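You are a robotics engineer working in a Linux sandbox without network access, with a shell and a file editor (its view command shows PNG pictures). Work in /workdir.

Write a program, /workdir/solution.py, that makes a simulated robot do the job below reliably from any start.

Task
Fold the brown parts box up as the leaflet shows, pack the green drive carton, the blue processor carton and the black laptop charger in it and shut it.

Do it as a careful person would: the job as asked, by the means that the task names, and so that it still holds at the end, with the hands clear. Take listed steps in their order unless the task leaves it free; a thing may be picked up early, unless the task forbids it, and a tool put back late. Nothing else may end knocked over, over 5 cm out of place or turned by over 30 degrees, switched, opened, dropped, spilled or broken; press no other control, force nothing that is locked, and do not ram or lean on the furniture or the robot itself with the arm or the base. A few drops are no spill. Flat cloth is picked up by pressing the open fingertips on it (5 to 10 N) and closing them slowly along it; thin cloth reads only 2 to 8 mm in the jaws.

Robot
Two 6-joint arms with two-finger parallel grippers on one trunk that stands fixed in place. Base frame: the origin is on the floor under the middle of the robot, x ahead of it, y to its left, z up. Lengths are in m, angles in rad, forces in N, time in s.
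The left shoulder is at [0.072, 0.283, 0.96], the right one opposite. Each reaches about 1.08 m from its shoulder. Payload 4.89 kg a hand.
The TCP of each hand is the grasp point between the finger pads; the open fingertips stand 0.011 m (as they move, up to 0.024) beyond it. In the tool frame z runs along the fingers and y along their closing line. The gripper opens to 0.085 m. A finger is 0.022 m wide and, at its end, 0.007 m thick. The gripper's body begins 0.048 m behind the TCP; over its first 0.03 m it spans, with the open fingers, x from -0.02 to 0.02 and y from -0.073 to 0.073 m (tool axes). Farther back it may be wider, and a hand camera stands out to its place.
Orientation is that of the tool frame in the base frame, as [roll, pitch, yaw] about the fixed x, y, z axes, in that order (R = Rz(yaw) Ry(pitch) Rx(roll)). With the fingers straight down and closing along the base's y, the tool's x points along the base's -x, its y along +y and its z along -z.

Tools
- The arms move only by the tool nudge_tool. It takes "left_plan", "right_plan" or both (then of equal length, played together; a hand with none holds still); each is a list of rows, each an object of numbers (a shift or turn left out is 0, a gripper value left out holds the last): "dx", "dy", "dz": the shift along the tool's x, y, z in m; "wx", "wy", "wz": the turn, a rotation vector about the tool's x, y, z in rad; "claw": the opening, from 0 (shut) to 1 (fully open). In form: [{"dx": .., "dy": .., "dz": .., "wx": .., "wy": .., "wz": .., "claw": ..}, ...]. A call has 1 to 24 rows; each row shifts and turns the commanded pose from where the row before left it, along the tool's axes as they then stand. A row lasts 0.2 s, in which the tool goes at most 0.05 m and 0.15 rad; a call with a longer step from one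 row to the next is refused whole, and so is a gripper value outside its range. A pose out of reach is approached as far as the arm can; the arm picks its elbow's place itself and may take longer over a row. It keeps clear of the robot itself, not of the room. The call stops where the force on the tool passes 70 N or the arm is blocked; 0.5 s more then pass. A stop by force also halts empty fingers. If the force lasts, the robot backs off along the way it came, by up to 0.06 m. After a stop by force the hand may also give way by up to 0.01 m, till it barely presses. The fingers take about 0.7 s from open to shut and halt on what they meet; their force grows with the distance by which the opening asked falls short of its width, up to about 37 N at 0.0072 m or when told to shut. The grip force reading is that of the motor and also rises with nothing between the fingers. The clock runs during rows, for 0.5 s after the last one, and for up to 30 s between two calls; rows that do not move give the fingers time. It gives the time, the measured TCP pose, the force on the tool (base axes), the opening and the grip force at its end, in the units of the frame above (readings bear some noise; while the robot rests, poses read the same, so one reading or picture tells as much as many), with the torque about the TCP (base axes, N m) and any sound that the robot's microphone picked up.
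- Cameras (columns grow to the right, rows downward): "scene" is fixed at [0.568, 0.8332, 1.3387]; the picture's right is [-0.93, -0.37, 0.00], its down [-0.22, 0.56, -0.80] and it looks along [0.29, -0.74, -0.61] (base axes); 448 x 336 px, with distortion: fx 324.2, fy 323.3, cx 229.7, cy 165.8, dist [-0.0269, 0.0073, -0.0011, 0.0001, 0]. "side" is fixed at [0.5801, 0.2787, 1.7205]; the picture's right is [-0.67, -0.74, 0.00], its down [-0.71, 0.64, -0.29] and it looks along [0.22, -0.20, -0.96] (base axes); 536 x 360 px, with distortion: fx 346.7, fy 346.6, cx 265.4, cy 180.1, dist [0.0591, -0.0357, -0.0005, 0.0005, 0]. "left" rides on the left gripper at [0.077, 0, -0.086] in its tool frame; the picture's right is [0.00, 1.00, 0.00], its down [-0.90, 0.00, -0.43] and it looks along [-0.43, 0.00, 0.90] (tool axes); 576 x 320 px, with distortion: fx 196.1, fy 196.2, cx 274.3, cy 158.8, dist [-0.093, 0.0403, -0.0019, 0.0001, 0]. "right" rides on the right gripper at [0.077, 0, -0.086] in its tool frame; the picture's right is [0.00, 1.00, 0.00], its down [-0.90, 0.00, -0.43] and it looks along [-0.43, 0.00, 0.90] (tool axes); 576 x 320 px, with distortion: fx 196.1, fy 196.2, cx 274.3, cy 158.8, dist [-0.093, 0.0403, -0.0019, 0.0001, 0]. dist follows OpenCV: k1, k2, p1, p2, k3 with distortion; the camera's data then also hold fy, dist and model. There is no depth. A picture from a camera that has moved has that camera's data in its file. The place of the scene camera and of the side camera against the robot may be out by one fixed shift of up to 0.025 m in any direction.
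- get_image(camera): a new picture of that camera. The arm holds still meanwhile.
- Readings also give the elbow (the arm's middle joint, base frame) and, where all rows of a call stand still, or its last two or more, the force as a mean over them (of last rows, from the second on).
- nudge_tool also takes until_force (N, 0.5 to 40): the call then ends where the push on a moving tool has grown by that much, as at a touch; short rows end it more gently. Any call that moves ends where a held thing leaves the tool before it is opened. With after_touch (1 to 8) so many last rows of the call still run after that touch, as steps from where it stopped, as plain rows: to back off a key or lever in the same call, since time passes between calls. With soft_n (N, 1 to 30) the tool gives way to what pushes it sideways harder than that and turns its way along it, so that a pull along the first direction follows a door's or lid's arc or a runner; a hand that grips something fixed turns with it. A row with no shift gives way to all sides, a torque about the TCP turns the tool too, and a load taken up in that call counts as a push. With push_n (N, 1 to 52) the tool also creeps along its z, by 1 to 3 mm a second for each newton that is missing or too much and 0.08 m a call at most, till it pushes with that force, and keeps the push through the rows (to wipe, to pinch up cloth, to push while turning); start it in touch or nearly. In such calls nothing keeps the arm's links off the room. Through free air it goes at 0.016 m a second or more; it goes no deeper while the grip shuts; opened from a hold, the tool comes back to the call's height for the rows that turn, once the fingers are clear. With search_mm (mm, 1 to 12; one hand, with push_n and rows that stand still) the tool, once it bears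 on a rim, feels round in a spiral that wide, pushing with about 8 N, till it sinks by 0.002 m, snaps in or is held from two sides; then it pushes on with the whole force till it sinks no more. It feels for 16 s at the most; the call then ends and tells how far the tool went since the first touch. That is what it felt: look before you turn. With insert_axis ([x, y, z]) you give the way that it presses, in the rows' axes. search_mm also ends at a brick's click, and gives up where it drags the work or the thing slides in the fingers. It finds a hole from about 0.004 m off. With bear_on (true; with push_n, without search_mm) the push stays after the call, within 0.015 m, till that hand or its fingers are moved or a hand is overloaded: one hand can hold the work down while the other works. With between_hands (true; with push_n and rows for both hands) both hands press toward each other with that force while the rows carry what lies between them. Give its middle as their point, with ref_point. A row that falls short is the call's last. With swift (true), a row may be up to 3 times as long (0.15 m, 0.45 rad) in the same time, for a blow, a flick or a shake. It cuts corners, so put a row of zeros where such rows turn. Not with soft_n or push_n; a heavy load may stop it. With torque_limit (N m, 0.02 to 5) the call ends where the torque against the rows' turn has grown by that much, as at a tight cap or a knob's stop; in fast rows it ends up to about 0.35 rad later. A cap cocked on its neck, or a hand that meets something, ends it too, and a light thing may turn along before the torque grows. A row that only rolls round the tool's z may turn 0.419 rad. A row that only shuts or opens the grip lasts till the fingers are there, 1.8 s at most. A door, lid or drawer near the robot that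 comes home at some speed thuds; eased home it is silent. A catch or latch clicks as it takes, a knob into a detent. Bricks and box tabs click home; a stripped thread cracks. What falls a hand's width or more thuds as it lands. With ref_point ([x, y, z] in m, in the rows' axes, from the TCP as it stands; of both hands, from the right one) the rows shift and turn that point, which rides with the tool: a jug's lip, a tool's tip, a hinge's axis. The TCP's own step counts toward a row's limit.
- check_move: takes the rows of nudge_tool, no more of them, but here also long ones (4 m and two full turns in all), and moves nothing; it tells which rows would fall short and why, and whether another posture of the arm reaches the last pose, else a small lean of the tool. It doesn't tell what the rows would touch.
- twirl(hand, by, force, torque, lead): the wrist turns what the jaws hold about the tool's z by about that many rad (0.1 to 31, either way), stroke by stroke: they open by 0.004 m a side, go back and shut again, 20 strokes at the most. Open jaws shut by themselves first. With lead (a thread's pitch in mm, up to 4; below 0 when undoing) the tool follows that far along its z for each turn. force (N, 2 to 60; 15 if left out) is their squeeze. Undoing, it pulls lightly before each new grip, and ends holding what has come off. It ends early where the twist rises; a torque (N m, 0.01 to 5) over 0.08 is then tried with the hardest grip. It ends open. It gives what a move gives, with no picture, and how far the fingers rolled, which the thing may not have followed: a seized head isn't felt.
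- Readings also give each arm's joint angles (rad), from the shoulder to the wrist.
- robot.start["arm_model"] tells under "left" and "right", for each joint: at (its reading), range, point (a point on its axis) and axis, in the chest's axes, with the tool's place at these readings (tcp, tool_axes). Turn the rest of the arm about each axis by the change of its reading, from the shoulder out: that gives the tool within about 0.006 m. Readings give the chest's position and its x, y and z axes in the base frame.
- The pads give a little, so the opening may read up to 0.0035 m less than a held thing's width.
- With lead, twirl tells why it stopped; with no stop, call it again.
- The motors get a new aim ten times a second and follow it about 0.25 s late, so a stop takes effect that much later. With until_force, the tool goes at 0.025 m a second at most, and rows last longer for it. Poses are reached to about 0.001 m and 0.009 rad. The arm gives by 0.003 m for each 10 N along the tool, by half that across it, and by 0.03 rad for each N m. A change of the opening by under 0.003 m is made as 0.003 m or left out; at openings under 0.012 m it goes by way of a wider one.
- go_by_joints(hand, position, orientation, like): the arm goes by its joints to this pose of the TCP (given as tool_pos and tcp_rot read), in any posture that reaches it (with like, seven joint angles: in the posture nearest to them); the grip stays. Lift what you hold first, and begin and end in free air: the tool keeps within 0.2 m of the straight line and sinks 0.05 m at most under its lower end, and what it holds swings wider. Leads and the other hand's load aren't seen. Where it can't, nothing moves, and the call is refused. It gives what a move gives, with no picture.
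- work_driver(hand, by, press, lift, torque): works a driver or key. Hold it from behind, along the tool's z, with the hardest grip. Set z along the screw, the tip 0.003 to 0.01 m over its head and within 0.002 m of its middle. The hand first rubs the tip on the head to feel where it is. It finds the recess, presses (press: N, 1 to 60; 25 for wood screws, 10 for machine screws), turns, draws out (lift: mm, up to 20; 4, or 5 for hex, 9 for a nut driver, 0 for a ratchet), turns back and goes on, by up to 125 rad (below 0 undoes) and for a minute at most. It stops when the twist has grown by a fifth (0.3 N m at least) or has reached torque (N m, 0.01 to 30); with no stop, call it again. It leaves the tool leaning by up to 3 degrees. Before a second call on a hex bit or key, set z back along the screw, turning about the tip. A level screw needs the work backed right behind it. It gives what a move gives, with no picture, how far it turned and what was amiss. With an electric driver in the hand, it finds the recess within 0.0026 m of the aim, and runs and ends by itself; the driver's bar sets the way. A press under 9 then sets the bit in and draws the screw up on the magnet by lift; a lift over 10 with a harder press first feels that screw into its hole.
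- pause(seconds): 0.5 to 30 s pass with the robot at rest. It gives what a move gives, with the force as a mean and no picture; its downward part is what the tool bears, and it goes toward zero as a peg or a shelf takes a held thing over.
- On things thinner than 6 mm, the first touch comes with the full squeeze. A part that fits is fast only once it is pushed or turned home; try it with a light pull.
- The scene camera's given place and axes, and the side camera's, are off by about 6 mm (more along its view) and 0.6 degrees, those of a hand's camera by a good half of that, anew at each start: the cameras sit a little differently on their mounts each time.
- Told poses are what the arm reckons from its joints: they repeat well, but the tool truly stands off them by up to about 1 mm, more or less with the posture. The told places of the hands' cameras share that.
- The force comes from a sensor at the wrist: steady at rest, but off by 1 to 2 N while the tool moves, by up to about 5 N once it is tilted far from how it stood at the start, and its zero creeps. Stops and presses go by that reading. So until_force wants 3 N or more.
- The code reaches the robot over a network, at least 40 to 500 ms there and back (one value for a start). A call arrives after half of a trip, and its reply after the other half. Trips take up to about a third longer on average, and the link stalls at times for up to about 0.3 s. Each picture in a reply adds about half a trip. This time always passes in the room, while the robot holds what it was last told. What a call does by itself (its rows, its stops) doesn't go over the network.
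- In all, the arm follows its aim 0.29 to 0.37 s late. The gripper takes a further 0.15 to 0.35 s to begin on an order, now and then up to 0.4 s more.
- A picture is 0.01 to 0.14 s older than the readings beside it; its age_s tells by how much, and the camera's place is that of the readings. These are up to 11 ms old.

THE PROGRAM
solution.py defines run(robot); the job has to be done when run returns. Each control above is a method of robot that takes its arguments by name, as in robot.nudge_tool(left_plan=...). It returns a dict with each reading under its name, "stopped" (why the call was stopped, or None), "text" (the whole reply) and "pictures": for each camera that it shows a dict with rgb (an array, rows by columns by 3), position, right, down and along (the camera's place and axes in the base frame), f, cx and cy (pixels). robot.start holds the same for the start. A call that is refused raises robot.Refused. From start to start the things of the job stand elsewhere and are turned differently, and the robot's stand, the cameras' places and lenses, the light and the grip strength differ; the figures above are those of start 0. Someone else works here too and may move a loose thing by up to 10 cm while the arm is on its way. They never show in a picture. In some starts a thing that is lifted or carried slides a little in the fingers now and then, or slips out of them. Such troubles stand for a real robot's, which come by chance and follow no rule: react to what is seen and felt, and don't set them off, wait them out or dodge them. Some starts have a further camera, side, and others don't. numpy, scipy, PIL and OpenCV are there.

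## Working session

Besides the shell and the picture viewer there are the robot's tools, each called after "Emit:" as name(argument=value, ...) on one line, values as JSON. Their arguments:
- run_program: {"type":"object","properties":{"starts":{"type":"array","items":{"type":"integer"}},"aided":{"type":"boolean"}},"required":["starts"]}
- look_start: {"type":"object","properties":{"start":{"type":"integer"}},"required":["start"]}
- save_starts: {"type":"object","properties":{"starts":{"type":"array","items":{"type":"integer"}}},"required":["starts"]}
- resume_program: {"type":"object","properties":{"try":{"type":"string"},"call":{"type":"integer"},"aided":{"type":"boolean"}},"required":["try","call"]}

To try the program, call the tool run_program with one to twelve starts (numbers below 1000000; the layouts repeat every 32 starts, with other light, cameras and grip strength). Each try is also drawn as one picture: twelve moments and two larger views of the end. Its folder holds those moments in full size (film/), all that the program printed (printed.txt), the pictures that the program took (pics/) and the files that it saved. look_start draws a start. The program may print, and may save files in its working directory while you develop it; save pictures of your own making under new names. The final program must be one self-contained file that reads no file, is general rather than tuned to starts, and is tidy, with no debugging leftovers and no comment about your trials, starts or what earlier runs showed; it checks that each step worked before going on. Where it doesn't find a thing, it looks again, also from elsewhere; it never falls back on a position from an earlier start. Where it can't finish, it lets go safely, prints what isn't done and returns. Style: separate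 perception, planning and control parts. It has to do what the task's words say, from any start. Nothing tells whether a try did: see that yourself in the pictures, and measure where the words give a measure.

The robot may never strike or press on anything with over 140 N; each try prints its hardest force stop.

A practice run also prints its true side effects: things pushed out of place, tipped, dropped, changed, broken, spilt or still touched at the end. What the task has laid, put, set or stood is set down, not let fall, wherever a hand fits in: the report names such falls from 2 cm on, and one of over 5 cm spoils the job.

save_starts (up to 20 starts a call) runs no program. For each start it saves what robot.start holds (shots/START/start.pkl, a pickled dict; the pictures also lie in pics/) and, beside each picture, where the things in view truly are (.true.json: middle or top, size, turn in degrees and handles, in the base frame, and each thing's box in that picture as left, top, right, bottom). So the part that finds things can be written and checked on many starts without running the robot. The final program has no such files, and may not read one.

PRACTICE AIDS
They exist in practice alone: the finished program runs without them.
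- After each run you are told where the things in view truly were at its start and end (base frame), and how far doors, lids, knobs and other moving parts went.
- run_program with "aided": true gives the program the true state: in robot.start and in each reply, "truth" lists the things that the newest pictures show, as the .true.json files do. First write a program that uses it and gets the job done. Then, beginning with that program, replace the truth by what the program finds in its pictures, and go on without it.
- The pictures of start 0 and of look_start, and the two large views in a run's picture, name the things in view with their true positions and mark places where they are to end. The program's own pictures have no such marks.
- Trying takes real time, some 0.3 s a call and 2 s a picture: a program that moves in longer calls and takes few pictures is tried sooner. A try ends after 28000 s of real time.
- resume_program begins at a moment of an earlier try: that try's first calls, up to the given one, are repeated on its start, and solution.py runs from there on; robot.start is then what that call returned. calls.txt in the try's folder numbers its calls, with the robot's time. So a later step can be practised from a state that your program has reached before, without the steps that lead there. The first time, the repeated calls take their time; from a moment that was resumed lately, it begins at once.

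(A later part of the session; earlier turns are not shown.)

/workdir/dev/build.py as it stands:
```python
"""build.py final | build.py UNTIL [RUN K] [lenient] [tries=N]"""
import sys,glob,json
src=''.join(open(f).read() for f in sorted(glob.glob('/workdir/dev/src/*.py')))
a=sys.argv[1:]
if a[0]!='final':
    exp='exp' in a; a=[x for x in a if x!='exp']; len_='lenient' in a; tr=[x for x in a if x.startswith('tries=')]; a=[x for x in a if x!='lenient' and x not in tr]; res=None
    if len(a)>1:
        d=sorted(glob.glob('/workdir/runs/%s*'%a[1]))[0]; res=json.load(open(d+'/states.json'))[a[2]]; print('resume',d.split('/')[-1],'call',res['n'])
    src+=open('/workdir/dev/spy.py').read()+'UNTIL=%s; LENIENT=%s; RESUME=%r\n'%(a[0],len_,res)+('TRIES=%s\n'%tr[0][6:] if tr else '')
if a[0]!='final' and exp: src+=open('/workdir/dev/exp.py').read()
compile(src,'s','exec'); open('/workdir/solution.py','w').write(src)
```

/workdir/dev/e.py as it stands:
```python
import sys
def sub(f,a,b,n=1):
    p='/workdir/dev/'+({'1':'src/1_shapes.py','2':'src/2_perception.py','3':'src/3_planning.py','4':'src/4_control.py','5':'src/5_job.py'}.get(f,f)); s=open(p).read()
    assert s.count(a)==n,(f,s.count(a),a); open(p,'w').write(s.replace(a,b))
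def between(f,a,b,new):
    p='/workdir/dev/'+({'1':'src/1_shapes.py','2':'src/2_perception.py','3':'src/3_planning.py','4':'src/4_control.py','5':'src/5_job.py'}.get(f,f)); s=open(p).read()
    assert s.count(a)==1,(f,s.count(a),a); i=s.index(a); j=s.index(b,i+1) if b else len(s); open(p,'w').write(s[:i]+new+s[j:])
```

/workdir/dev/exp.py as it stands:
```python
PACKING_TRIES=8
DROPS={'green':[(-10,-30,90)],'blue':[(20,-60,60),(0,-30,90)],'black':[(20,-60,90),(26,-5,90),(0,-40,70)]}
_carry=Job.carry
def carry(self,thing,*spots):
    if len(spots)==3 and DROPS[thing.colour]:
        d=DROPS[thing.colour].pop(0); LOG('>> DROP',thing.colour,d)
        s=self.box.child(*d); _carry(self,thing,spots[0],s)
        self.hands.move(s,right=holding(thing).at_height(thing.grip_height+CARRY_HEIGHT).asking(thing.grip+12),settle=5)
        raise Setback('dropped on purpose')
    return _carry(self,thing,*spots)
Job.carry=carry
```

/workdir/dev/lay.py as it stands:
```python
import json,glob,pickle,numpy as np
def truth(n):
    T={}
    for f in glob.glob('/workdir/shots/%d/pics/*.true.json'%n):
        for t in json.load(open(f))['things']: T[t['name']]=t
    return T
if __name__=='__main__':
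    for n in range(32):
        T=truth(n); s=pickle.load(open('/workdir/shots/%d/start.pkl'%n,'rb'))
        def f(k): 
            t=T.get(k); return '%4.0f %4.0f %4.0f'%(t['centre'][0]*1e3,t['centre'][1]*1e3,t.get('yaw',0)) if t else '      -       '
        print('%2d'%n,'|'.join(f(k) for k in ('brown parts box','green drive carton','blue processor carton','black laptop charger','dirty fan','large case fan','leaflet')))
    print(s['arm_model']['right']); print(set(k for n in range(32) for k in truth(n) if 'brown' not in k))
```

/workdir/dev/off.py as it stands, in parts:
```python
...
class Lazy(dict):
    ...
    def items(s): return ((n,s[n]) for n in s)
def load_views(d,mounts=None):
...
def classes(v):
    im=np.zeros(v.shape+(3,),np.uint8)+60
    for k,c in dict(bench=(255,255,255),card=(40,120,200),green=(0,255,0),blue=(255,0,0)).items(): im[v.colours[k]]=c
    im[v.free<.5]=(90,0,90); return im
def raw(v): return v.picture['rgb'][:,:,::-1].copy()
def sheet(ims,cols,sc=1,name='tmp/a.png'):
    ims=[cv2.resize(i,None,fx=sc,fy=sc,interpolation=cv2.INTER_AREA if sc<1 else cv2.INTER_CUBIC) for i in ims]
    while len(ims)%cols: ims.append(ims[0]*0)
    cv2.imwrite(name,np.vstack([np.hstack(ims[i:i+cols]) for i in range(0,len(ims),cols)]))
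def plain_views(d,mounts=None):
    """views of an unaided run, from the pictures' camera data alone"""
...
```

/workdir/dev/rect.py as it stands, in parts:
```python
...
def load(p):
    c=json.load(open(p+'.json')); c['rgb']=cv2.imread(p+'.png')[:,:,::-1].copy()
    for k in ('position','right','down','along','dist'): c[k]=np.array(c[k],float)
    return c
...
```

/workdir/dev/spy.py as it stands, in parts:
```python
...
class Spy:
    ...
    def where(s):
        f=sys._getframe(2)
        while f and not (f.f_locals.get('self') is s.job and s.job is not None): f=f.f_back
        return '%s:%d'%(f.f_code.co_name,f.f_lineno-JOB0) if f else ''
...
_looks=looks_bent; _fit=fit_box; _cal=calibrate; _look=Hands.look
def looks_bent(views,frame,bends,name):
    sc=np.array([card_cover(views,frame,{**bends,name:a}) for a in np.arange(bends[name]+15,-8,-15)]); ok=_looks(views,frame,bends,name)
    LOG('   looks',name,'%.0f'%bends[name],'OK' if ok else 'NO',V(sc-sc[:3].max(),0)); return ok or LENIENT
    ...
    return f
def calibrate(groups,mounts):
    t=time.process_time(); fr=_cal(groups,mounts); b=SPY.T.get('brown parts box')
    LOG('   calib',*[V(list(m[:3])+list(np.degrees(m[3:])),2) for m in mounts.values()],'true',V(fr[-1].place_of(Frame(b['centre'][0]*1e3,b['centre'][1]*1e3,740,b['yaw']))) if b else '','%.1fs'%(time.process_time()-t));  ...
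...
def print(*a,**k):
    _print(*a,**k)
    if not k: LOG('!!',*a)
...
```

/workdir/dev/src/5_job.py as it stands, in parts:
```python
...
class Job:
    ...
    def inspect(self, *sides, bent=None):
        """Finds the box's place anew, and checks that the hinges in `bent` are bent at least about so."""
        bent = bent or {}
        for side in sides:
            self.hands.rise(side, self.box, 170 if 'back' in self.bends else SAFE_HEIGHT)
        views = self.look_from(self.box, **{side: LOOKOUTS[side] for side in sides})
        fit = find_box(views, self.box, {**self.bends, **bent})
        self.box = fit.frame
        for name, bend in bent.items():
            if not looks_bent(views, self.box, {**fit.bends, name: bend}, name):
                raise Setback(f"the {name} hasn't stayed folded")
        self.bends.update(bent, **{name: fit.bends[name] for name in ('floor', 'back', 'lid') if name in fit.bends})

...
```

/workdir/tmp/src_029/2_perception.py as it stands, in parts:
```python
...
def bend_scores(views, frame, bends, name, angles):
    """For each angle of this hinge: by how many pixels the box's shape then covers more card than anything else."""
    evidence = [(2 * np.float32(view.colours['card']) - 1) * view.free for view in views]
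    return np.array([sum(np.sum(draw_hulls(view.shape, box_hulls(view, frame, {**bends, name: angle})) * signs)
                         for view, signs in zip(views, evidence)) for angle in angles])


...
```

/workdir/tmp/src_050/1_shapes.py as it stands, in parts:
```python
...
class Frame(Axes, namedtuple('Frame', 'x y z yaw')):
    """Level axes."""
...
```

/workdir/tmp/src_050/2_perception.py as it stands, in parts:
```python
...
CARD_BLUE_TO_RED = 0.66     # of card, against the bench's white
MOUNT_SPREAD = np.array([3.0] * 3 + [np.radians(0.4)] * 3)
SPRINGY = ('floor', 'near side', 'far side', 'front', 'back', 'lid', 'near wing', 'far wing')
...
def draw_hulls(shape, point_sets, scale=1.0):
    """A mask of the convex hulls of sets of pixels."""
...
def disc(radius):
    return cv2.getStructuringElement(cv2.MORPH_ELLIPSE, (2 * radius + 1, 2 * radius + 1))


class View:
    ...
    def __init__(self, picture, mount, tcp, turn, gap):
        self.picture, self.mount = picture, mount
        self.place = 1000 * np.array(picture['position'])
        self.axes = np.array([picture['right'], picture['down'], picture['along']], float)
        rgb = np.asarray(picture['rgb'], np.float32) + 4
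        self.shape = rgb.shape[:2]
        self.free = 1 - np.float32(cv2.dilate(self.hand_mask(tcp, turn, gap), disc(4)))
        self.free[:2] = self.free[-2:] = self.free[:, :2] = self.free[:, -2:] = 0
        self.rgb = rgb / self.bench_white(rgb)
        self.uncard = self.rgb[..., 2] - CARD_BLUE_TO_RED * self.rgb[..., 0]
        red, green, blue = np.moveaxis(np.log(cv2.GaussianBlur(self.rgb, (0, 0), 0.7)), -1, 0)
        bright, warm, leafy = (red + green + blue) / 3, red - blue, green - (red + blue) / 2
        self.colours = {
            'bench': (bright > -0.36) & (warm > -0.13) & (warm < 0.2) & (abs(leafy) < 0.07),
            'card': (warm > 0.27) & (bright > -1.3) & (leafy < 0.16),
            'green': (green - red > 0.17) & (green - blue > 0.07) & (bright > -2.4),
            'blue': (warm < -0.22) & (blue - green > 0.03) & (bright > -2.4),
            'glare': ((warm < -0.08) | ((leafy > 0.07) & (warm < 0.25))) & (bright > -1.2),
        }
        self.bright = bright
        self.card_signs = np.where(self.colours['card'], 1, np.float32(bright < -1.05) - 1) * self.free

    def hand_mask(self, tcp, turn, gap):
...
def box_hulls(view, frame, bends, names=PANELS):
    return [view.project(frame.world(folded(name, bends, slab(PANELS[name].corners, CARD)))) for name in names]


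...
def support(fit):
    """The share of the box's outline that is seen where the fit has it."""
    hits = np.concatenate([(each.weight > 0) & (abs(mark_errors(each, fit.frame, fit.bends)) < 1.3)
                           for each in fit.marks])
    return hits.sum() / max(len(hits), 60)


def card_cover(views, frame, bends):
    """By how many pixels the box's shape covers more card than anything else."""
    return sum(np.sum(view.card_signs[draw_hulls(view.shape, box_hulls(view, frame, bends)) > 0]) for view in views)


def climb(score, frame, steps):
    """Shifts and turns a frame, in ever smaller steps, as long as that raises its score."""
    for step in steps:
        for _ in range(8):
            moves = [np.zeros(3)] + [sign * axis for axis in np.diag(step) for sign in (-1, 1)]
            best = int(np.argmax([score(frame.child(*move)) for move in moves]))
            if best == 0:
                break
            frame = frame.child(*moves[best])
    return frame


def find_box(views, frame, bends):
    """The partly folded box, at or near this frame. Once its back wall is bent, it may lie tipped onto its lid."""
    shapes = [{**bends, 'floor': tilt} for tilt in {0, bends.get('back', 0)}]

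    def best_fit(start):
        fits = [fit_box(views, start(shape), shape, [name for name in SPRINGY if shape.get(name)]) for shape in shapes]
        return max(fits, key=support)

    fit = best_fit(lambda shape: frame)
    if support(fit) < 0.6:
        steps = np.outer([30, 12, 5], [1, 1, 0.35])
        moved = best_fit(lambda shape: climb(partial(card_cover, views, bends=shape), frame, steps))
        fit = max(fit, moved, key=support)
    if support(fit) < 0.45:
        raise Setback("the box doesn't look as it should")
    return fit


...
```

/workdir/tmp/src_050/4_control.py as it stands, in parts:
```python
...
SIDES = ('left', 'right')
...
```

```bash
cd /workdir/dev && PYTHONPATH=. python3 - <<'E'
from e import *
sub('2',"""        self.bright = bright
        self.card_signs = np.where(self.colours['card'], 1, np.float32(bright < -1.05) - 1) * self.free
""","""        self.bright, self.warm = bright, warm

    def card_signs(self, least_warmth=0.0):
        \"\"\"For each pixel: 1 if it shows card, -1 if it does not, 0 if it is too dark to tell.\"\"\"
        card = self.colours['card'] & (self.warm > least_warmth)
        return np.where(card, 1, np.float32(self.bright < DARK) - 1) * self.free

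    def ground_warmth(self, hulls):
        \"\"\"For each pixel, the warmth of the nearest ground outside these outlines.\"\"\"
        ground = self.free * (self.bright > DARK) * (1 - cv2.dilate(draw_hulls(self.shape, hulls), disc(3)))
        return cv2.GaussianBlur(self.warm * ground, (0, 0), 12) / (cv2.GaussianBlur(ground, (0, 0), 12) + 1e-3)
""")
sub('2',"""MOUNT_SPREAD =""","""DARK = -1.05                # log brightness, against the bench's white
MOUNT_SPREAD =""")
between('2','def card_cover(','def climb(','''def card_cover(signs, frame, bends):
    """By how many pixels the box's shape covers more card than anything else. `signs` has each view's card signs."""
    return sum(np.sum(sign[draw_hulls(view.shape, box_hulls(view, frame, bends)) > 0]) for view, sign in signs.items())


''')
sub('2',"""        steps = np.outer([30, 12, 5], [1, 1, 0.35])
        moved = best_fit(lambda shape: climb(partial(card_cover, views, bends=shape), frame, steps))
""","""        signs, steps = {view: view.card_signs() for view in views}, np.outer([30, 12, 5], [1, 1, 0.35])
        moved = best_fit(lambda shape: climb(partial(card_cover, signs, bends=shape), frame, steps))
""")
between('2','def looks_bent(','def calibrate(','''def bend_scores(views, frame, bends, name):
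    """How well this hinge's bend, and ever smaller ones, explain the views.

    The room's floor is brown too, so card has to be warmer than the ground round the box.
    """
    shapes = [{**bends, name: angle} for angle in np.arange(bends[name] + 15, -8, -15)]
    signs = {}
    for view in views:
        ground = view.ground_warmth([hull for shape in shapes for hull in box_hulls(view, frame, shape)])
        signs[view] = view.card_signs(np.minimum(ground + 0.08, 0.38))
    return [card_cover(signs, frame, shape) for shape in shapes]


def looks_bent(views, frame, bends, name):
    """Whether no much smaller bend of this hinge explains the views better."""
    scores = bend_scores(views, frame, bends, name)
    return max(scores[:3]) > max(scores) - 60


''')
E
cd .. && sed -i 's/sc=np.array(\[card_cover(views,frame,{\*\*bends,name:a}) for a in np.arange(bends\[name\]+15,-8,-15)\])/sc=np.array(bend_scores(views,frame,bends,name))/' dev/spy.py && grep -c bend_scores dev/spy.py && cat > tmp/s17.py <<'E'
exec(open('dev/off.py').read())
runs=sorted(glob.glob('runs/040*')+glob.glob('runs/046*')+glob.glob('runs/049*'))
CH={2:{'near side':89},3:{'far side':89},4:{'far back ear':88},5:{'near back ear':88},6:{'far front ear':88},7:{'near front ear':88},8:{'front':51,'top':13},9:{'front':52,'top':57,'inner':10},10:{'front':90},12:{'back':35},13:{'near wing':88},14:{'far wing':88},15:{'flap':81}}
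def both(v,fr,b,name):
    new=bend_scores([v],fr,b,name); old=[card_cover({v:v.card_signs()},fr,{**b,name:a}) for a in np.arange(b[name]+15,-8,-15)]
    return [max(s[:3])-max(s[3:]) if len(s)>3 else 999 for s in (old,new)]
R={}
for d in runs:
    S=json.load(open(d+'/states.json')); V=load_views(d); F=json.load(open(d+'/fits.json')); L=json.load(open(d+'/looks.json'))
    for k,bent in CH.items():
        if str(k+1) not in S: continue
        st=S[str(k+1)]; n=max(int(m) for m in L if int(m)<=st['n']); side=L[str(n)]['side']; v=V[n]; fr=Frame(*st['box'])
        ft=find_box([v],fr,st['bends'])
        for name,a in bent.items():
            R.setdefault((k,name,'+'),[]).append(both(v,ft.frame,{**ft.bends,name:a},name))
        # negative: the same camera's last view before the step
        st0=S[str(k)]; prev=[int(m) for m in L if int(m)<=st0['n'] and L[m]['side']==side][-1]; name=list(bent)[0]
        if k in (9,10,12,13): continue
        f=[f for f in F if prev in f['views']][0]; v=V[prev]
        try: ft=find_box([v],Frame(*f['frame']),{**f['bends'],'floor':0,name:bent[name]})
        except Setback: continue
        R.setdefault((k,name,'-'),[]).append(both(v,ft.frame,{**ft.bends,name:bent[name]},name))
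for key,r in R.items():
    r=np.array(r); s=1 if key[2]=='+' else -1
    print(key,len(r),'old',(s*np.sort(s*r[:,0])[[0,1,len(r)//2]]).astype(int),'new',(s*np.sort(s*r[:,1])[[0,1,len(r)//2]]).astype(int))
V=plain_views('050_start867709')
for n in (48,52,53,76,99):
    v=V[n]; ft=find_box([v],Frame(689,144,740,-3),{'near side':89}); print(n,np.round(ft.frame),round(support(ft),2),both(v,ft.frame,{**ft.bends,'near side':89},'near side'))
for n in (27,28):
    v=V[n]; ft=find_box([v],Frame(689,144,740,-3),{'near side':89}); print('flat',n,both(v,ft.frame,{**ft.bends,'near side':89},'near side'))
E
python3 tmp/s17.py
```

```text
1
(2, 'near side', '+') 31 old [291 323 564] new [291 323 572]
(2, 'near side', '-') 31 old [-456 -503 -756] new [-456 -501 -756]
(3, 'far side', '+') 31 old [182 200 497] new [182 200 497]
(3, 'far side', '-') 31 old [-229 -240 -418] new [-229 -240 -418]
(4, 'far back ear', '+') 31 old [0 0 0] new [0 0 0]
(4, 'far back ear', '-') 31 old [ -1  -1 -10] new [ -1  -1 -10]
(5, 'near back ear', '+') 31 old [-4 -1  0] new [-4  0  0]
(5, 'near back ear', '-') 31 old [  0   0 -10] new [ 0  0 -6]
(6, 'far front ear', '+') 31 old [0 0 2] new [0 0 2]
(6, 'far front ear', '-') 31 old [-760 -770 -826] new [-760 -770 -826]
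(7, 'near front ear', '+') 31 old [-10  -4   1] new [-3 -3  1]
(7, 'near front ear', '-') 31 old [ 0  0 -5] new [ 0  0 -3]
(8, 'front', '+') 30 old [4811 5177 5416] new [5177 5199 5416]
(8, 'top', '+') 30 old [999 999 999] new [999 999 999]
(8, 'front', '-') 30 old [-2347 -2476 -2699] new [-2347 -2476 -2708]
(9, 'front', '+') 30 old [2225 2281 2403] new [2225 2281 2403]
(9, 'top', '+') 30 old [276 284 336] new [276 293 342]
(9, 'inner', '+') 30 old [999 999 999] new [999 999 999]
(10, 'front', '+') 29 old [820 820 886] new [820 820 890]
(12, 'back', '+') 29 old [5890 5939 6368] new [5890 5892 6366]
(13, 'near wing', '+') 29 old [152 300 768] new [664 699 768]
(14, 'far wing', '+') 29 old [768 770 815] new [768 770 815]
(14, 'far wing', '-') 29 old [-315 -319 -374] new [-315 -319 -374]
(15, 'flap', '+') 29 old [1668 1706 1773] new [1668 1706 1773]
(15, 'flap', '-') 29 old [-1308 -1340 -1538] new [-1308 -1340 -1538]
48 [693. 140. 740.  -5.] 0.79 [np.float32(-461.0), np.float32(142.0)]
52 [690. 140. 740.  -5.] 0.79 [np.float32(-347.0), np.float32(91.0)]
53 [693. 140. 740.  -6.] 0.77 [np.float32(-805.0), np.float32(515.0)]
76 [691. 140. 740.  -5.] 0.79 [np.float32(-432.0), np.float32(142.0)]
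99 [689. 141. 740.  -6.] 0.82 [np.float32(-398.0), np.float32(135.0)]
flat 27 [np.float32(-542.0), np.float32(-411.0)]
flat 28 [np.float32(-975.0), np.float32(-565.0)]
```

```bash
cd /workdir && cat > tmp/s18.py <<'E'
exec(open('dev/off.py').read())
d='runs/049_start29'; S=json.load(open(d+'/states.json')); V=load_views(d); L=json.load(open(d+'/looks.json'))
ims=[]
for k,side,name in ((4,'left','far back ear'),(7,'right','near front ear')):
    st=S[str(k)]; n=[int(m) for m in L if int(m)<=st['n'] and L[m]['side']==side][-1]; v=V[n]; fr=Frame(*st['box'])
    im=raw(v)
    for nm in ('far back ear','near back ear','near front ear','far front ear'):
        if st['bends'].get(nm): continue
        b={**st['bends'],nm:-15}; m=draw_hulls(v.shape,box_hulls(v,fr,b,[nm])); m=(cv2.erode(m,disc(1))>0)&(v.free>0)
        if m.any(): print(side,nm,m.sum(),'bright',np.percentile(v.bright[m],[10,50,90]).round(2).tolist(),'warm',np.percentile(v.warm[m],[10,50,90]).round(2).tolist())
    ims+=[im[20:300,130:430],classes(v)[20:300,130:430]]
sheet(ims,4)
E
python3 tmp/s18.py
```

```text
left far back ear 370 bright [-1.31, -1.17, -0.56] warm [0.11, 0.56, 0.59]
left near back ear 392 bright [-1.4, -1.27, -0.69] warm [0.23, 0.73, 0.77]
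left near front ear 6 bright [-1.23, -1.14, -1.03] warm [0.45, 0.51, 0.57]
left far front ear 7 bright [-0.98, -0.9, -0.72] warm [0.27, 0.41, 0.5]
right near front ear 572 bright [-1.44, -1.31, -0.53] warm [0.21, 0.64, 0.68]
```

View /workdir/tmp/a.png

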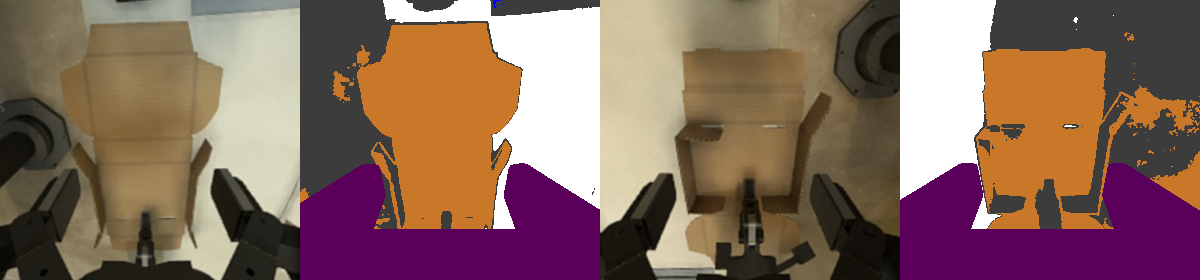

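```bash
cd /workdir/dev && PYTHONPATH=. python3 - <<'E'
from e import *
sub('2',"""        card = self.colours['card'] & (self.warm > least_warmth)
""","""        card = (self.colours['card'] & (self.warm > least_warmth)) | self.colours['shaded card']
""")
sub('2',"""            'green': (green""","""            'shaded card': (warm > 0.5) & (bright > -1.9) & (leafy < 0.2),
            'green': (green""")
sub('2',"""    shapes = [{**bends, name: angle} for angle in np.arange(bends[name] + 15, -8, -15)]
""","""    least = -38 if name.endswith(' ear') else -8        # ears that aren't folded splay outward
    shapes = [{**bends, name: angle} for angle in np.arange(bends[name] + 15, least, -15)]
""")
E
cd .. && sed -i 's/; old=\[card_cover.*$//; s/for s in (old,new)/for s in (new,new)/; s/,.old.,(s\*np.sort(s\*r\[:,0\])\[\[0,1,len(r)\/\/2\]\]).astype(int)//' tmp/s17.py && python3 tmp/s17.py
```

```text
(2, 'near side', '+') 31 new [291 316 527]
(2, 'near side', '-') 31 new [-456 -501 -756]
(3, 'far side', '+') 31 new [182 200 497]
(3, 'far side', '-') 31 new [-229 -240 -418]
(4, 'far back ear', '+') 31 new [0 0 0]
(4, 'far back ear', '-') 31 new [-185 -198 -243]
(5, 'near back ear', '+') 31 new [-4  0  0]
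(5, 'near back ear', '-') 31 new [-299 -300 -336]
(6, 'far front ear', '+') 31 new [0 0 2]
(6, 'far front ear', '-') 31 new [-760 -770 -827]
(7, 'near front ear', '+') 31 new [-3 -3  1]
(7, 'near front ear', '-') 31 new [-453 -460 -506]
(8, 'front', '+') 30 new [5177 5199 5416]
(8, 'top', '+') 30 new [999 999 999]
(8, 'front', '-') 30 new [-2347 -2476 -2708]
(9, 'front', '+') 30 new [2225 2281 2403]
(9, 'top', '+') 30 new [276 293 342]
(9, 'inner', '+') 30 new [999 999 999]
(10, 'front', '+') 29 new [820 820 890]
(12, 'back', '+') 29 new [5892 5898 6374]
(13, 'near wing', '+') 29 new [664 699 768]
(14, 'far wing', '+') 29 new [768 770 810]
(14, 'far wing', '-') 29 new [-315 -319 -374]
(15, 'flap', '+') 29 new [1668 1706 1773]
(15, 'flap', '-') 29 new [-1308 -1340 -1538]
48 [693. 140. 740.  -5.] 0.79 [np.float32(135.0), np.float32(135.0)]
52 [690. 140. 740.  -5.] 0.79 [np.float32(64.0), np.float32(64.0)]
53 [693. 140. 740.  -6.] 0.77 [np.float32(329.0), np.float32(329.0)]
76 [691. 140. 740.  -5.] 0.79 [np.float32(118.0), np.float32(118.0)]
99 [689. 141. 740.  -6.] 0.82 [np.float32(107.0), np.float32(107.0)]
flat 27 [np.float32(-418.0), np.float32(-418.0)]
flat 28 [np.float32(-565.0), np.float32(-565.0)]
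```

```bash
cd /workdir/dev && PYTHONPATH=. python3 - <<'E'
from e import *
sub('5',"""        \"\"\"Finds the box's place anew, and checks that the hinges in `bent` are bent at least about so.\"\"\"
        bent = bent or {}
        for side in sides:
""","""        \"\"\"Checks the box with these hands' cameras, and with both if one leaves a doubt.\"\"\"
        if len(sides) == 1:
            with suppress(Setback):
                return self.check_box(sides, bent or {})
        return self.check_box(SIDES, bent or {})

    def check_box(self, sides, bent):
        \"\"\"Finds the box's place anew, and checks that the hinges in `bent` are bent at least about so.\"\"\"
        for side in sides:
""")
E
cd .. && python3 dev/build.py 22
```

```text
(no output)
```

Emit:
run_program(starts=[867709], aided=true)

```text
start 867709: the program ran to its end; ended at 892 s after 311 calls; force stops 0; side effects: none; picture: runs/051_start867709/film.png
truly, at the start (base frame, m): brown parts box middle [0.765, 0.091, 0.741], turned -18.0 degrees; green drive carton middle [0.774, -0.182, 0.749], turned -33.0 degrees; brown parts box inside top [0.765, 0.093, 0.743], turned -18.0 degrees; blue processor carton middle [0.668, -0.144, 0.75], turned -174.0 degrees; black laptop charger middle [0.945, -0.206, 0.753], turned -17.0 degrees; brown parts box left back ear middle [0.686, 0.225, 0.741], turned to 0.0 degrees (shut 90.0, open 0.0); brown parts box left lid wing middle [0.727, 0.317, 0.741], turned to 0.0 degrees (shut 90.0, open 0.0); brown parts box left side middle [0.654, 0.128, 0.741], turned to -0.0 degrees (shut 90.0, open 0.0); brown parts box back wall middle [0.797, 0.189, 0.741], turned to -0.0 degrees (shut 90.0, open 0.0); brown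 parts box lid middle [0.827, 0.281, 0.741], turned to 0.0 degrees (shut 90.0, open 0.0); brown parts box left front ear middle [0.621, 0.031, 0.741], turned to -0.0 degrees (shut 90.0, open 0.0); brown parts box lid flap middle [0.857, 0.368, 0.741], turned to 0.0 degrees (shut 90.0, open 0.0); brown parts box right back ear middle [0.908, 0.151, 0.741], turned to 0.0 degrees (shut 90.0, open 0.0); dirty fan middle [0.71, 0.51, 0.752], turned -90.0 degrees; brown parts box front wall middle [0.733, -0.006, 0.741], turned to -0.0 degrees (shut 90.0, open 0.0); brown parts box right lid wing middle [0.93, 0.25, 0.741], turned to 0.0 degrees (shut 90.0, open 0.0)
truly, at the end (base frame, m): brown parts box middle [0.738, 0.104, 0.741], turned 0.0 degrees; green drive carton middle [0.697, 0.105, 0.752], turned -91.0 degrees; brown parts box inside top [0.738, 0.105, 0.743], turned 0.0 degrees; blue processor carton middle [0.768, 0.134, 0.753], turned 180.0 degrees; black laptop charger middle [0.767, 0.076, 0.756], turned -1.0 degrees; brown parts box wall top middle [0.738, 0.03, 0.793], turned to 80.9 degrees (shut 90.0, open 0.0); brown parts box lid flap middle [0.738, 0.038, 0.772], turned to 87.4 degrees (shut 90.0, open 0.0); brown parts box front wall middle [0.738, 0.027, 0.767], turned to 89.5 degrees (shut 90.0, open 0.0); brown parts box inner wall middle [0.738, 0.034, 0.768], turned to 98.2 degrees (shut 90.0, open 0.0); brown parts box lid middle [0.738, 0.111, 0.793], turned to 92.3 degrees (shut 90.0, open 0.0); brown parts box left front ear middle [0.676, 0.03, 0.767], turned to 89.6 degrees (shut 90.0, open 0.0); brown parts box right front ear middle [0.8, 0.03, 0.767], turned to 89.6 degrees (shut 90.0, open 0.0); brown parts box left lid wing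 middle [0.651, 0.107, 0.773], turned to 89.1 degrees (shut 90.0, open 0.0); brown parts box right lid wing middle [0.826, 0.107, 0.773], turned to 88.1 degrees (shut 90.0, open 0.0); brown parts box right side middle [0.83, 0.103, 0.767], turned to 90.4 degrees (shut 90.0, open 0.0); brown parts box left side middle [0.647, 0.104, 0.767], turned to 90.1 degrees (shut 90.0, open 0.0)
truly, parts that move: brown parts box left back ear turns from 90 (shut) to 0 (open) degrees: 0 at the start, -42.5 to 164.3 on the way, 89.2 at the end; brown parts box left lid wing turns from 90 (shut) to 0 (open) degrees: 0 at the start, -5.5 to 149.1 on the way, 89.1 at the end; brown parts box left side turns from 90 (shut) to 0 (open) degrees: -0 at the start, -3.2 to 150.1 on the way, 90.1 at the end; brown parts box back wall turns from 90 (shut) to 0 (open) degrees: -0 at the start, -0 to 90.5 on the way, 90.4 at the end; brown parts box lid turns from 90 (shut) to 0 (open) degrees: 0 at the start, -0.8 to 92.3 on the way, 92.3 at the end; brown parts box left front ear turns from 90 (shut) to 0 (open) degrees: -0 at the start, -42.6 to 162.2 on the way, 89.6 at the end; brown parts box lid flap turns from 90 (shut) to 0 (open) degrees: 0 at the start, 0 to 135.4 on the way, 87.4 at the end; brown parts box right back ear turns from 90 (shut) to 0 (open) degrees: 0 at the start, -50.9 to 167.3 on the way, 91.3 at the end
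```

```bash
cd /workdir && grep "looks\|^!!\|== end" runs/051_start867709/log.txt | cut -c1-130; grep -o "sup [0-9.]*" runs/051_start867709/log.txt | awk '{printf $2" "}'; python3 dev/build.py final && cp -r dev/src tmp/src_052 && cp solution.py tmp/final_052.py; awk 'length>120 {print NR": "$0}' solution.py
```

```text
   looks near side 89 OK [-473 0 -15 -241 -386 -446 -455 -422]
   looks far side 89 OK [-238 0 -176 -261 -412 -495 -533 -519]
   looks far back ear 88 OK [0 0 0 -2 0 -4 -124 -339 -433 -477]
   looks near back ear 88 OK [0 0 0 0 0 -4 -95 -312 -448 -448]
   looks far front ear 88 OK [0 0 0 -3 -9 -69 -253 -568 -681 -719]
   looks near front ear 88 OK [-5 0 -1 -1 -20 -95 -287 -592 -757 -796]
   looks front 51 OK [-2260 0 -3071 -5113 -5969]
   looks top 13 OK [-1055 0 -1618]
   looks front 52 OK [-1242 0 -913 -1931 -3033]
   looks top 57 OK [-95 0 -170 -376 -515 -2090]
   looks inner 10 OK [-76 0 -136]
   looks front 90 OK [-11 0 -84 -872 -1939 -2853 -3379 -3653]
   looks back 35 OK [-9546 0 -5974 -6633]
   looks near wing 88 OK [-258 0 -433 -758 -965 -1042 -1016 -895]
   looks far wing 88 OK [-332 0 -439 -792 -1010 -1091 -1068 -950]
   looks flap 81 OK [-300 0 -972 -1728 -2319 -2628 -2690]
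== end t=891 Ls=90 Rs=90 Lfe=90 Rfe=90 Lbe=89 Rbe=91 fw=90 wt=81 iw=98 bw=90 lid=92 flap=87 Lw=89 Rw=88
0.62 0.74 0.90 0.76 0.82 0.91 0.85 0.92 0.99 0.73 0.82 0.86 0.88 0.93 0.85 0.99 0.92 0.91 0.35 0.24 0.95 0.35 0.93 0.41 0.93 0.40 0.93 0.90 0.45 0.93 0.23 0.81 0.05 
```

Emit:
run_program(starts=[220699,524159,859955,848953,837716,296417,20912,747738,680158,740882,4324])

```text
start 220699: the program ran to its end; ended at 797 s after 320 calls; force stops 0; side effects: none; picture: runs/052_start220699/film.png
truly, at the start (base frame, m): brown parts box middle [0.753, 0.123, 0.741], turned -5.0 degrees; green drive carton middle [0.817, -0.144, 0.749], turned 25.0 degrees; brown parts box inside top [0.753, 0.125, 0.743], turned -5.0 degrees; blue processor carton middle [0.704, -0.148, 0.75], turned 47.0 degrees; black laptop charger middle [0.941, -0.097, 0.753], turned 26.0 degrees; brown parts box left back ear middle [0.645, 0.235, 0.741], turned to 0.0 degrees (shut 90.0, open 0.0); brown parts box left side middle [0.636, 0.134, 0.741], turned to 0.0 degrees (shut 90.0, open 0.0); brown parts box left lid wing middle [0.665, 0.334, 0.741], turned to 0.0 degrees (shut 90.0, open 0.0); brown parts box left front ear middle [0.627, 0.032, 0.741], turned to -0.0 degrees (shut 90.0, open 0.0); brown parts box back wall middle [0.762, 0.225, 0.741], turned to -0.0 degrees (shut 90.0, open 0.0); brown parts box lid middle [0.771, 0.321, 0.741], turned to 0.0 degrees (shut 90.0, open 0.0); brown parts box front wall middle [0.743, 0.021, 0.741], turned to -0.0 degrees (shut 90.0, open 0.0); brown parts box wall top middle [0.741, -0.008, 0.741], turned to -0.0 degrees (shut 90.0, open 0.0); brown parts box inner wall middle [0.738, -0.036, 0.741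], turned to -0.0 degrees (shut 90.0, open 0.0); brown parts box lid flap middle [0.779, 0.413, 0.741], turned to 0.0 degrees (shut 90.0, open 0.0); brown parts box right back ear middle [0.878, 0.214, 0.741], turned to 0.0 degrees (shut 90.0, open 0.0)
truly, at the end (base frame, m): brown parts box middle [0.688, 0.113, 0.741], turned 0.0 degrees; green drive carton middle [0.647, 0.113, 0.752], turned 90.0 degrees; brown parts box inside top [0.688, 0.114, 0.743], turned 0.0 degrees; blue processor carton middle [0.717, 0.145, 0.753], turned 90.0 degrees; black laptop charger middle [0.717, 0.085, 0.756], turned 0.0 degrees; brown parts box wall top middle [0.688, 0.039, 0.793], turned to 80.4 degrees (shut 90.0, open 0.0); brown parts box lid flap middle [0.688, 0.047, 0.773], turned to 87.6 degrees (shut 90.0, open 0.0); brown parts box front wall middle [0.688, 0.036, 0.767], turned to 89.5 degrees (shut 90.0, open 0.0); brown parts box inner wall middle [0.688, 0.043, 0.769], turned to 98.7 degrees (shut 90.0, open 0.0); brown parts box lid middle [0.688, 0.12, 0.793], turned to 92.1 degrees (shut 90.0, open 0.0); brown parts box left front ear middle [0.626, 0.039, 0.767], turned to 89.6 degrees (shut 90.0, open 0.0); brown parts box right front ear middle [0.75, 0.039, 0.767], turned to 89.6 degrees (shut 90.0, open 0.0); brown parts box left lid wing middle [0.601, 0.116, 0.774], turned to 89.1 degrees (shut 90.0, open 0.0); brown parts box right lid wing middle [0.776, 0.117, 0.774], turned to 88.1 degrees (shut 90.0, open 0.0); brown parts box left side middle [0.596, 0.112, 0.767], turned to 90.2 degrees (shut 90.0, open 0.0); brown parts box right side middle [0.779, 0.113, 0.767], turned to 90.6 degrees (shut 90.0, open 0.0)
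truly, parts that move: brown parts box left back ear turns from 90 (shut) to 0 (open) degrees: 0 at the start, -42.7 to 165.6 on the way, 89.6 at the end; brown parts box left side turns from 90 (shut) to 0 (open) degrees: 0 at the start, -1.8 to 150.2 on the way, 90.2 at the end; brown parts box left lid wing turns from 90 (shut) to 0 (open) degrees: 0 at the start, -4.2 to 149.1 on the way, 89.1 at the end; brown parts box left front ear turns from 90 (shut) to 0 (open) degrees: -0 at the start, -42.7 to 161 on the way, 89.6 at the end; brown parts box back wall turns from 90 (shut) to 0 (open) degrees: -0 at the start, -0.1 to 90.5 on the way, 90.4 at the end; brown parts box lid turns from 90 (shut) to 0 (open) degrees: 0 at the start, -0.6 to 92.2 on the way, 92.1 at the end; brown parts box front wall turns from 90 (shut) to 0 (open) degrees: -0 at the start, -0 to 90.8 on the way, 89.5 at the end; brown parts box wall top turns from 90 (shut) to 0 (open) degrees: -0 at the start, -0 to 98.6 on the way, 80.4 at the end
The box is folded, packed and shut.

start 524159: the program ran to its end; ended at 907 s after 345 calls; force stops 0; side effects: parts box lid is still touched; picture: runs/052_start524159/film.png
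truly, at the start (base frame, m): brown parts box middle [0.779, 0.168, 0.741], turned 17.0 degrees; green drive carton middle [0.717, -0.064, 0.749], turned -25.0 degrees; brown parts box inside top [0.778, 0.169, 0.743], turned 17.0 degrees; blue processor carton middle [0.67, -0.154, 0.75], turned 5.0 degrees; black laptop charger middle [0.886, -0.142, 0.753], turned -15.0 degrees; brown parts box left back ear middle [0.637, 0.23, 0.741], turned to 0.0 degrees (shut 90.0, open 0.0); brown parts box left lid wing middle [0.617, 0.33, 0.741], turned to 0.0 degrees (shut 90.0, open 0.0); brown parts box left side middle [0.667, 0.133, 0.741], turned to 0.0 degrees (shut 90.0, open 0.0); brown parts box left front ear middle [0.697, 0.035, 0.741], turned to -0.0 degrees (shut 90.0, open 0.0); brown parts box back wall middle [0.749, 0.265, 0.741], turned to -0.0 degrees (shut 90.0, open 0.0); brown parts box lid middle [0.72, 0.358, 0.741], turned to 0.0 degrees (shut 90.0, open 0.0); brown parts box lid flap middle [0.693, 0.446, 0.741], turned to 0.0 degrees (shut 90.0, open 0.0); large fan rotor middle [0.91, -0.38, 0.961], turned to 0.0 degrees (shut 0.0, open 360.0); large case fan middle [0.91, -0.38, 0.96], turned -90.0 degrees; brown parts box inner wall middle [0.826, 0.015, 0.741], turned to -0.0 degrees (shut 90.0, open 0.0); brown parts box front wall middle [0.809, 0.07, 0.741], turned to -0.0 degrees (shut 90.0, open 0.0)
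truly, at the end (base frame, m): brown parts box middle [0.686, 0.089, 0.741], turned 2.0 degrees; green drive carton middle [0.644, 0.091, 0.752], turned 93.0 degrees; brown parts box inside top [0.686, 0.09, 0.743], turned 2.0 degrees; blue processor carton middle [0.713, 0.123, 0.753], turned 3.0 degrees; black laptop charger middle [0.717, 0.063, 0.756], turned 3.0 degrees; brown parts box lid middle [0.685, 0.118, 0.847], turned to 39.9 degrees (shut 90.0, open 0.0); brown parts box lid flap middle [0.687, 0.054, 0.89], turned to 80.9 degrees (shut 90.0, open 0.0); brown parts box left lid wing middle [0.598, 0.098, 0.837], turned to 88.8 degrees (shut 90.0, open 0.0); brown parts box right lid wing middle [0.774, 0.105, 0.837], turned to 86.0 degrees (shut 90.0, open 0.0); brown parts box wall top middle [0.689, 0.015, 0.793], turned to 81.8 degrees (shut 90.0, open 0.0); brown parts box back wall middle [0.683, 0.165, 0.767], turned to 90.5 degrees (shut 90.0, open 0.0); brown parts box inner wall middle [0.689, 0.019, 0.768], turned to 97.4 degrees (shut 90.0, open 0.0); brown parts box front wall middle [0.689, 0.012, 0.767], turned to 89.5 degrees (shut 90.0, open 0.0); brown parts box right back ear middle [0.745, 0.163, 0.766], turned to 92.1 degrees (shut 90.0, open 0.0); brown parts box left back ear middle [0.62, 0.158, 0.767], turned to 91.8 degrees (shut 90.0, open 0.0); brown parts box left front ear middle [0.627, 0.013, 0.767], turned to 89.6 degrees (shut 90.0, open 0.0)
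truly, parts that move: brown parts box left back ear turns from 90 (shut) to 0 (open) degrees: 0 at the start, -49.3 to 165.4 on the way, 91.8 at the end; brown parts box left lid wing turns from 90 (shut) to 0 (open) degrees: 0 at the start, -3.8 to 148.9 on the way, 88.8 at the end; brown parts box left side turns from 90 (shut) to 0 (open) degrees: 0 at the start, -2.3 to 151.9 on the way, 90.5 at the end; brown parts box left front ear turns from 90 (shut) to 0 (open) degrees: -0 at the start, -49.3 to 162 on the way, 89.6 at the end; brown parts box back wall turns from 90 (shut) to 0 (open) degrees: -0 at the start, -0.1 to 90.6 on the way, 90.5 at the end; brown parts box lid turns from 90 (shut) to 0 (open) degrees: 0 at the start, -0.8 to 39.9 on the way, 39.9 at the end; brown parts box lid flap turns from 90 (shut) to 0 (open) degrees: 0 at the start, 0 to 136.1 on the way, 80.9 at the end; large fan rotor turns from 0 (shut) to 360 (open) degrees: 0 at the start, 0 to 0 on the way, 0 at the end
Trying again, as the lid's wings catch on the walls.
Trying again, as the lid's wings catch on the walls.
Stopped, as the lid's wings catch on the walls. Not done: shut the lid.

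start 859955: the program ran to its end; ended at 853 s after 349 calls; force stops 0; side effects: none; picture: runs/052_start859955/film.png
truly, at the start (base frame, m): brown parts box middle [0.778, 0.209, 0.741], turned -22.0 degrees; green drive carton middle [0.941, 0.029, 0.749], turned 91.0 degrees; brown parts box inside top [0.779, 0.21, 0.743], turned -22.0 degrees; blue processor carton middle [0.745, -0.108, 0.75], turned 172.0 degrees; black laptop charger middle [0.928, -0.093, 0.753], turned -56.0 degrees; large fan rotor middle [0.96, -0.33, 0.961], turned to 0.0 degrees (shut 0.0, open 360.0); large case fan middle [0.96, -0.33, 0.96], turned -90.0 degrees; brown parts box left side middle [0.669, 0.252, 0.741], turned to 0.0 degrees (shut 90.0, open 0.0); brown parts box left back ear middle [0.707, 0.346, 0.741], turned to 0.0 degrees (shut 90.0, open 0.0); brown parts box left front ear middle [0.632, 0.156, 0.741], turned to -0.0 degrees (shut 90.0, open 0.0); small fan rotor middle [0.96, -0.47, 0.961], turned to 0.0 degrees (shut 0.0, open 360.0); small case fan middle [0.96, -0.47, 0.96], turned -90.0 degrees; brown parts box left lid wing middle [0.754, 0.436, 0.741], turned to 0.0 degrees (shut 90.0, open 0.0); brown parts box back wall middle [0.816, 0.304, 0.741], turned to -0.0 degrees (shut 90.0, open 0.0); brown parts box front wall middle [0.741, 0.113, 0.741], turned to -0.0 degrees (shut 90.0, open 0.0); brown parts box wall top middle [0.73, 0.087, 0.741], turned to -0.0 degrees (shut 90.0, open 0.0)
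truly, at the end (base frame, m): brown parts box middle [0.737, 0.113, 0.741], turned 0.0 degrees; green drive carton middle [0.697, 0.114, 0.752], turned 90.0 degrees; brown parts box inside top [0.737, 0.115, 0.743], turned 0.0 degrees; blue processor carton middle [0.768, 0.146, 0.753], turned -180.0 degrees; black laptop charger middle [0.766, 0.084, 0.756], turned -1.0 degrees; brown parts box wall top middle [0.738, 0.039, 0.793], turned to 81.3 degrees (shut 90.0, open 0.0); brown parts box lid flap middle [0.738, 0.048, 0.773], turned to 87.6 degrees (shut 90.0, open 0.0); brown parts box front wall middle [0.738, 0.036, 0.767], turned to 89.5 degrees (shut 90.0, open 0.0); brown parts box inner wall middle [0.738, 0.043, 0.768], turned to 97.8 degrees (shut 90.0, open 0.0); brown parts box lid middle [0.737, 0.12, 0.793], turned to 92.0 degrees (shut 90.0, open 0.0); brown parts box right front ear middle [0.8, 0.04, 0.766], turned to 89.6 degrees (shut 90.0, open 0.0); brown parts box left front ear middle [0.676, 0.039, 0.767], turned to 89.6 degrees (shut 90.0, open 0.0); brown parts box right lid wing middle [0.825, 0.117, 0.774], turned to 89.1 degrees (shut 90.0, open 0.0); brown parts box left lid wing middle [0.65, 0.116, 0.774], turned to 89.3 degrees (shut 90.0, open 0.0); brown parts box right side middle [0.828, 0.114, 0.767], turned to 91.2 degrees (shut 90.0, open 0.0); brown parts box left side middle [0.646, 0.112, 0.767], turned to 90.4 degrees (shut 90.0, open 0.0)
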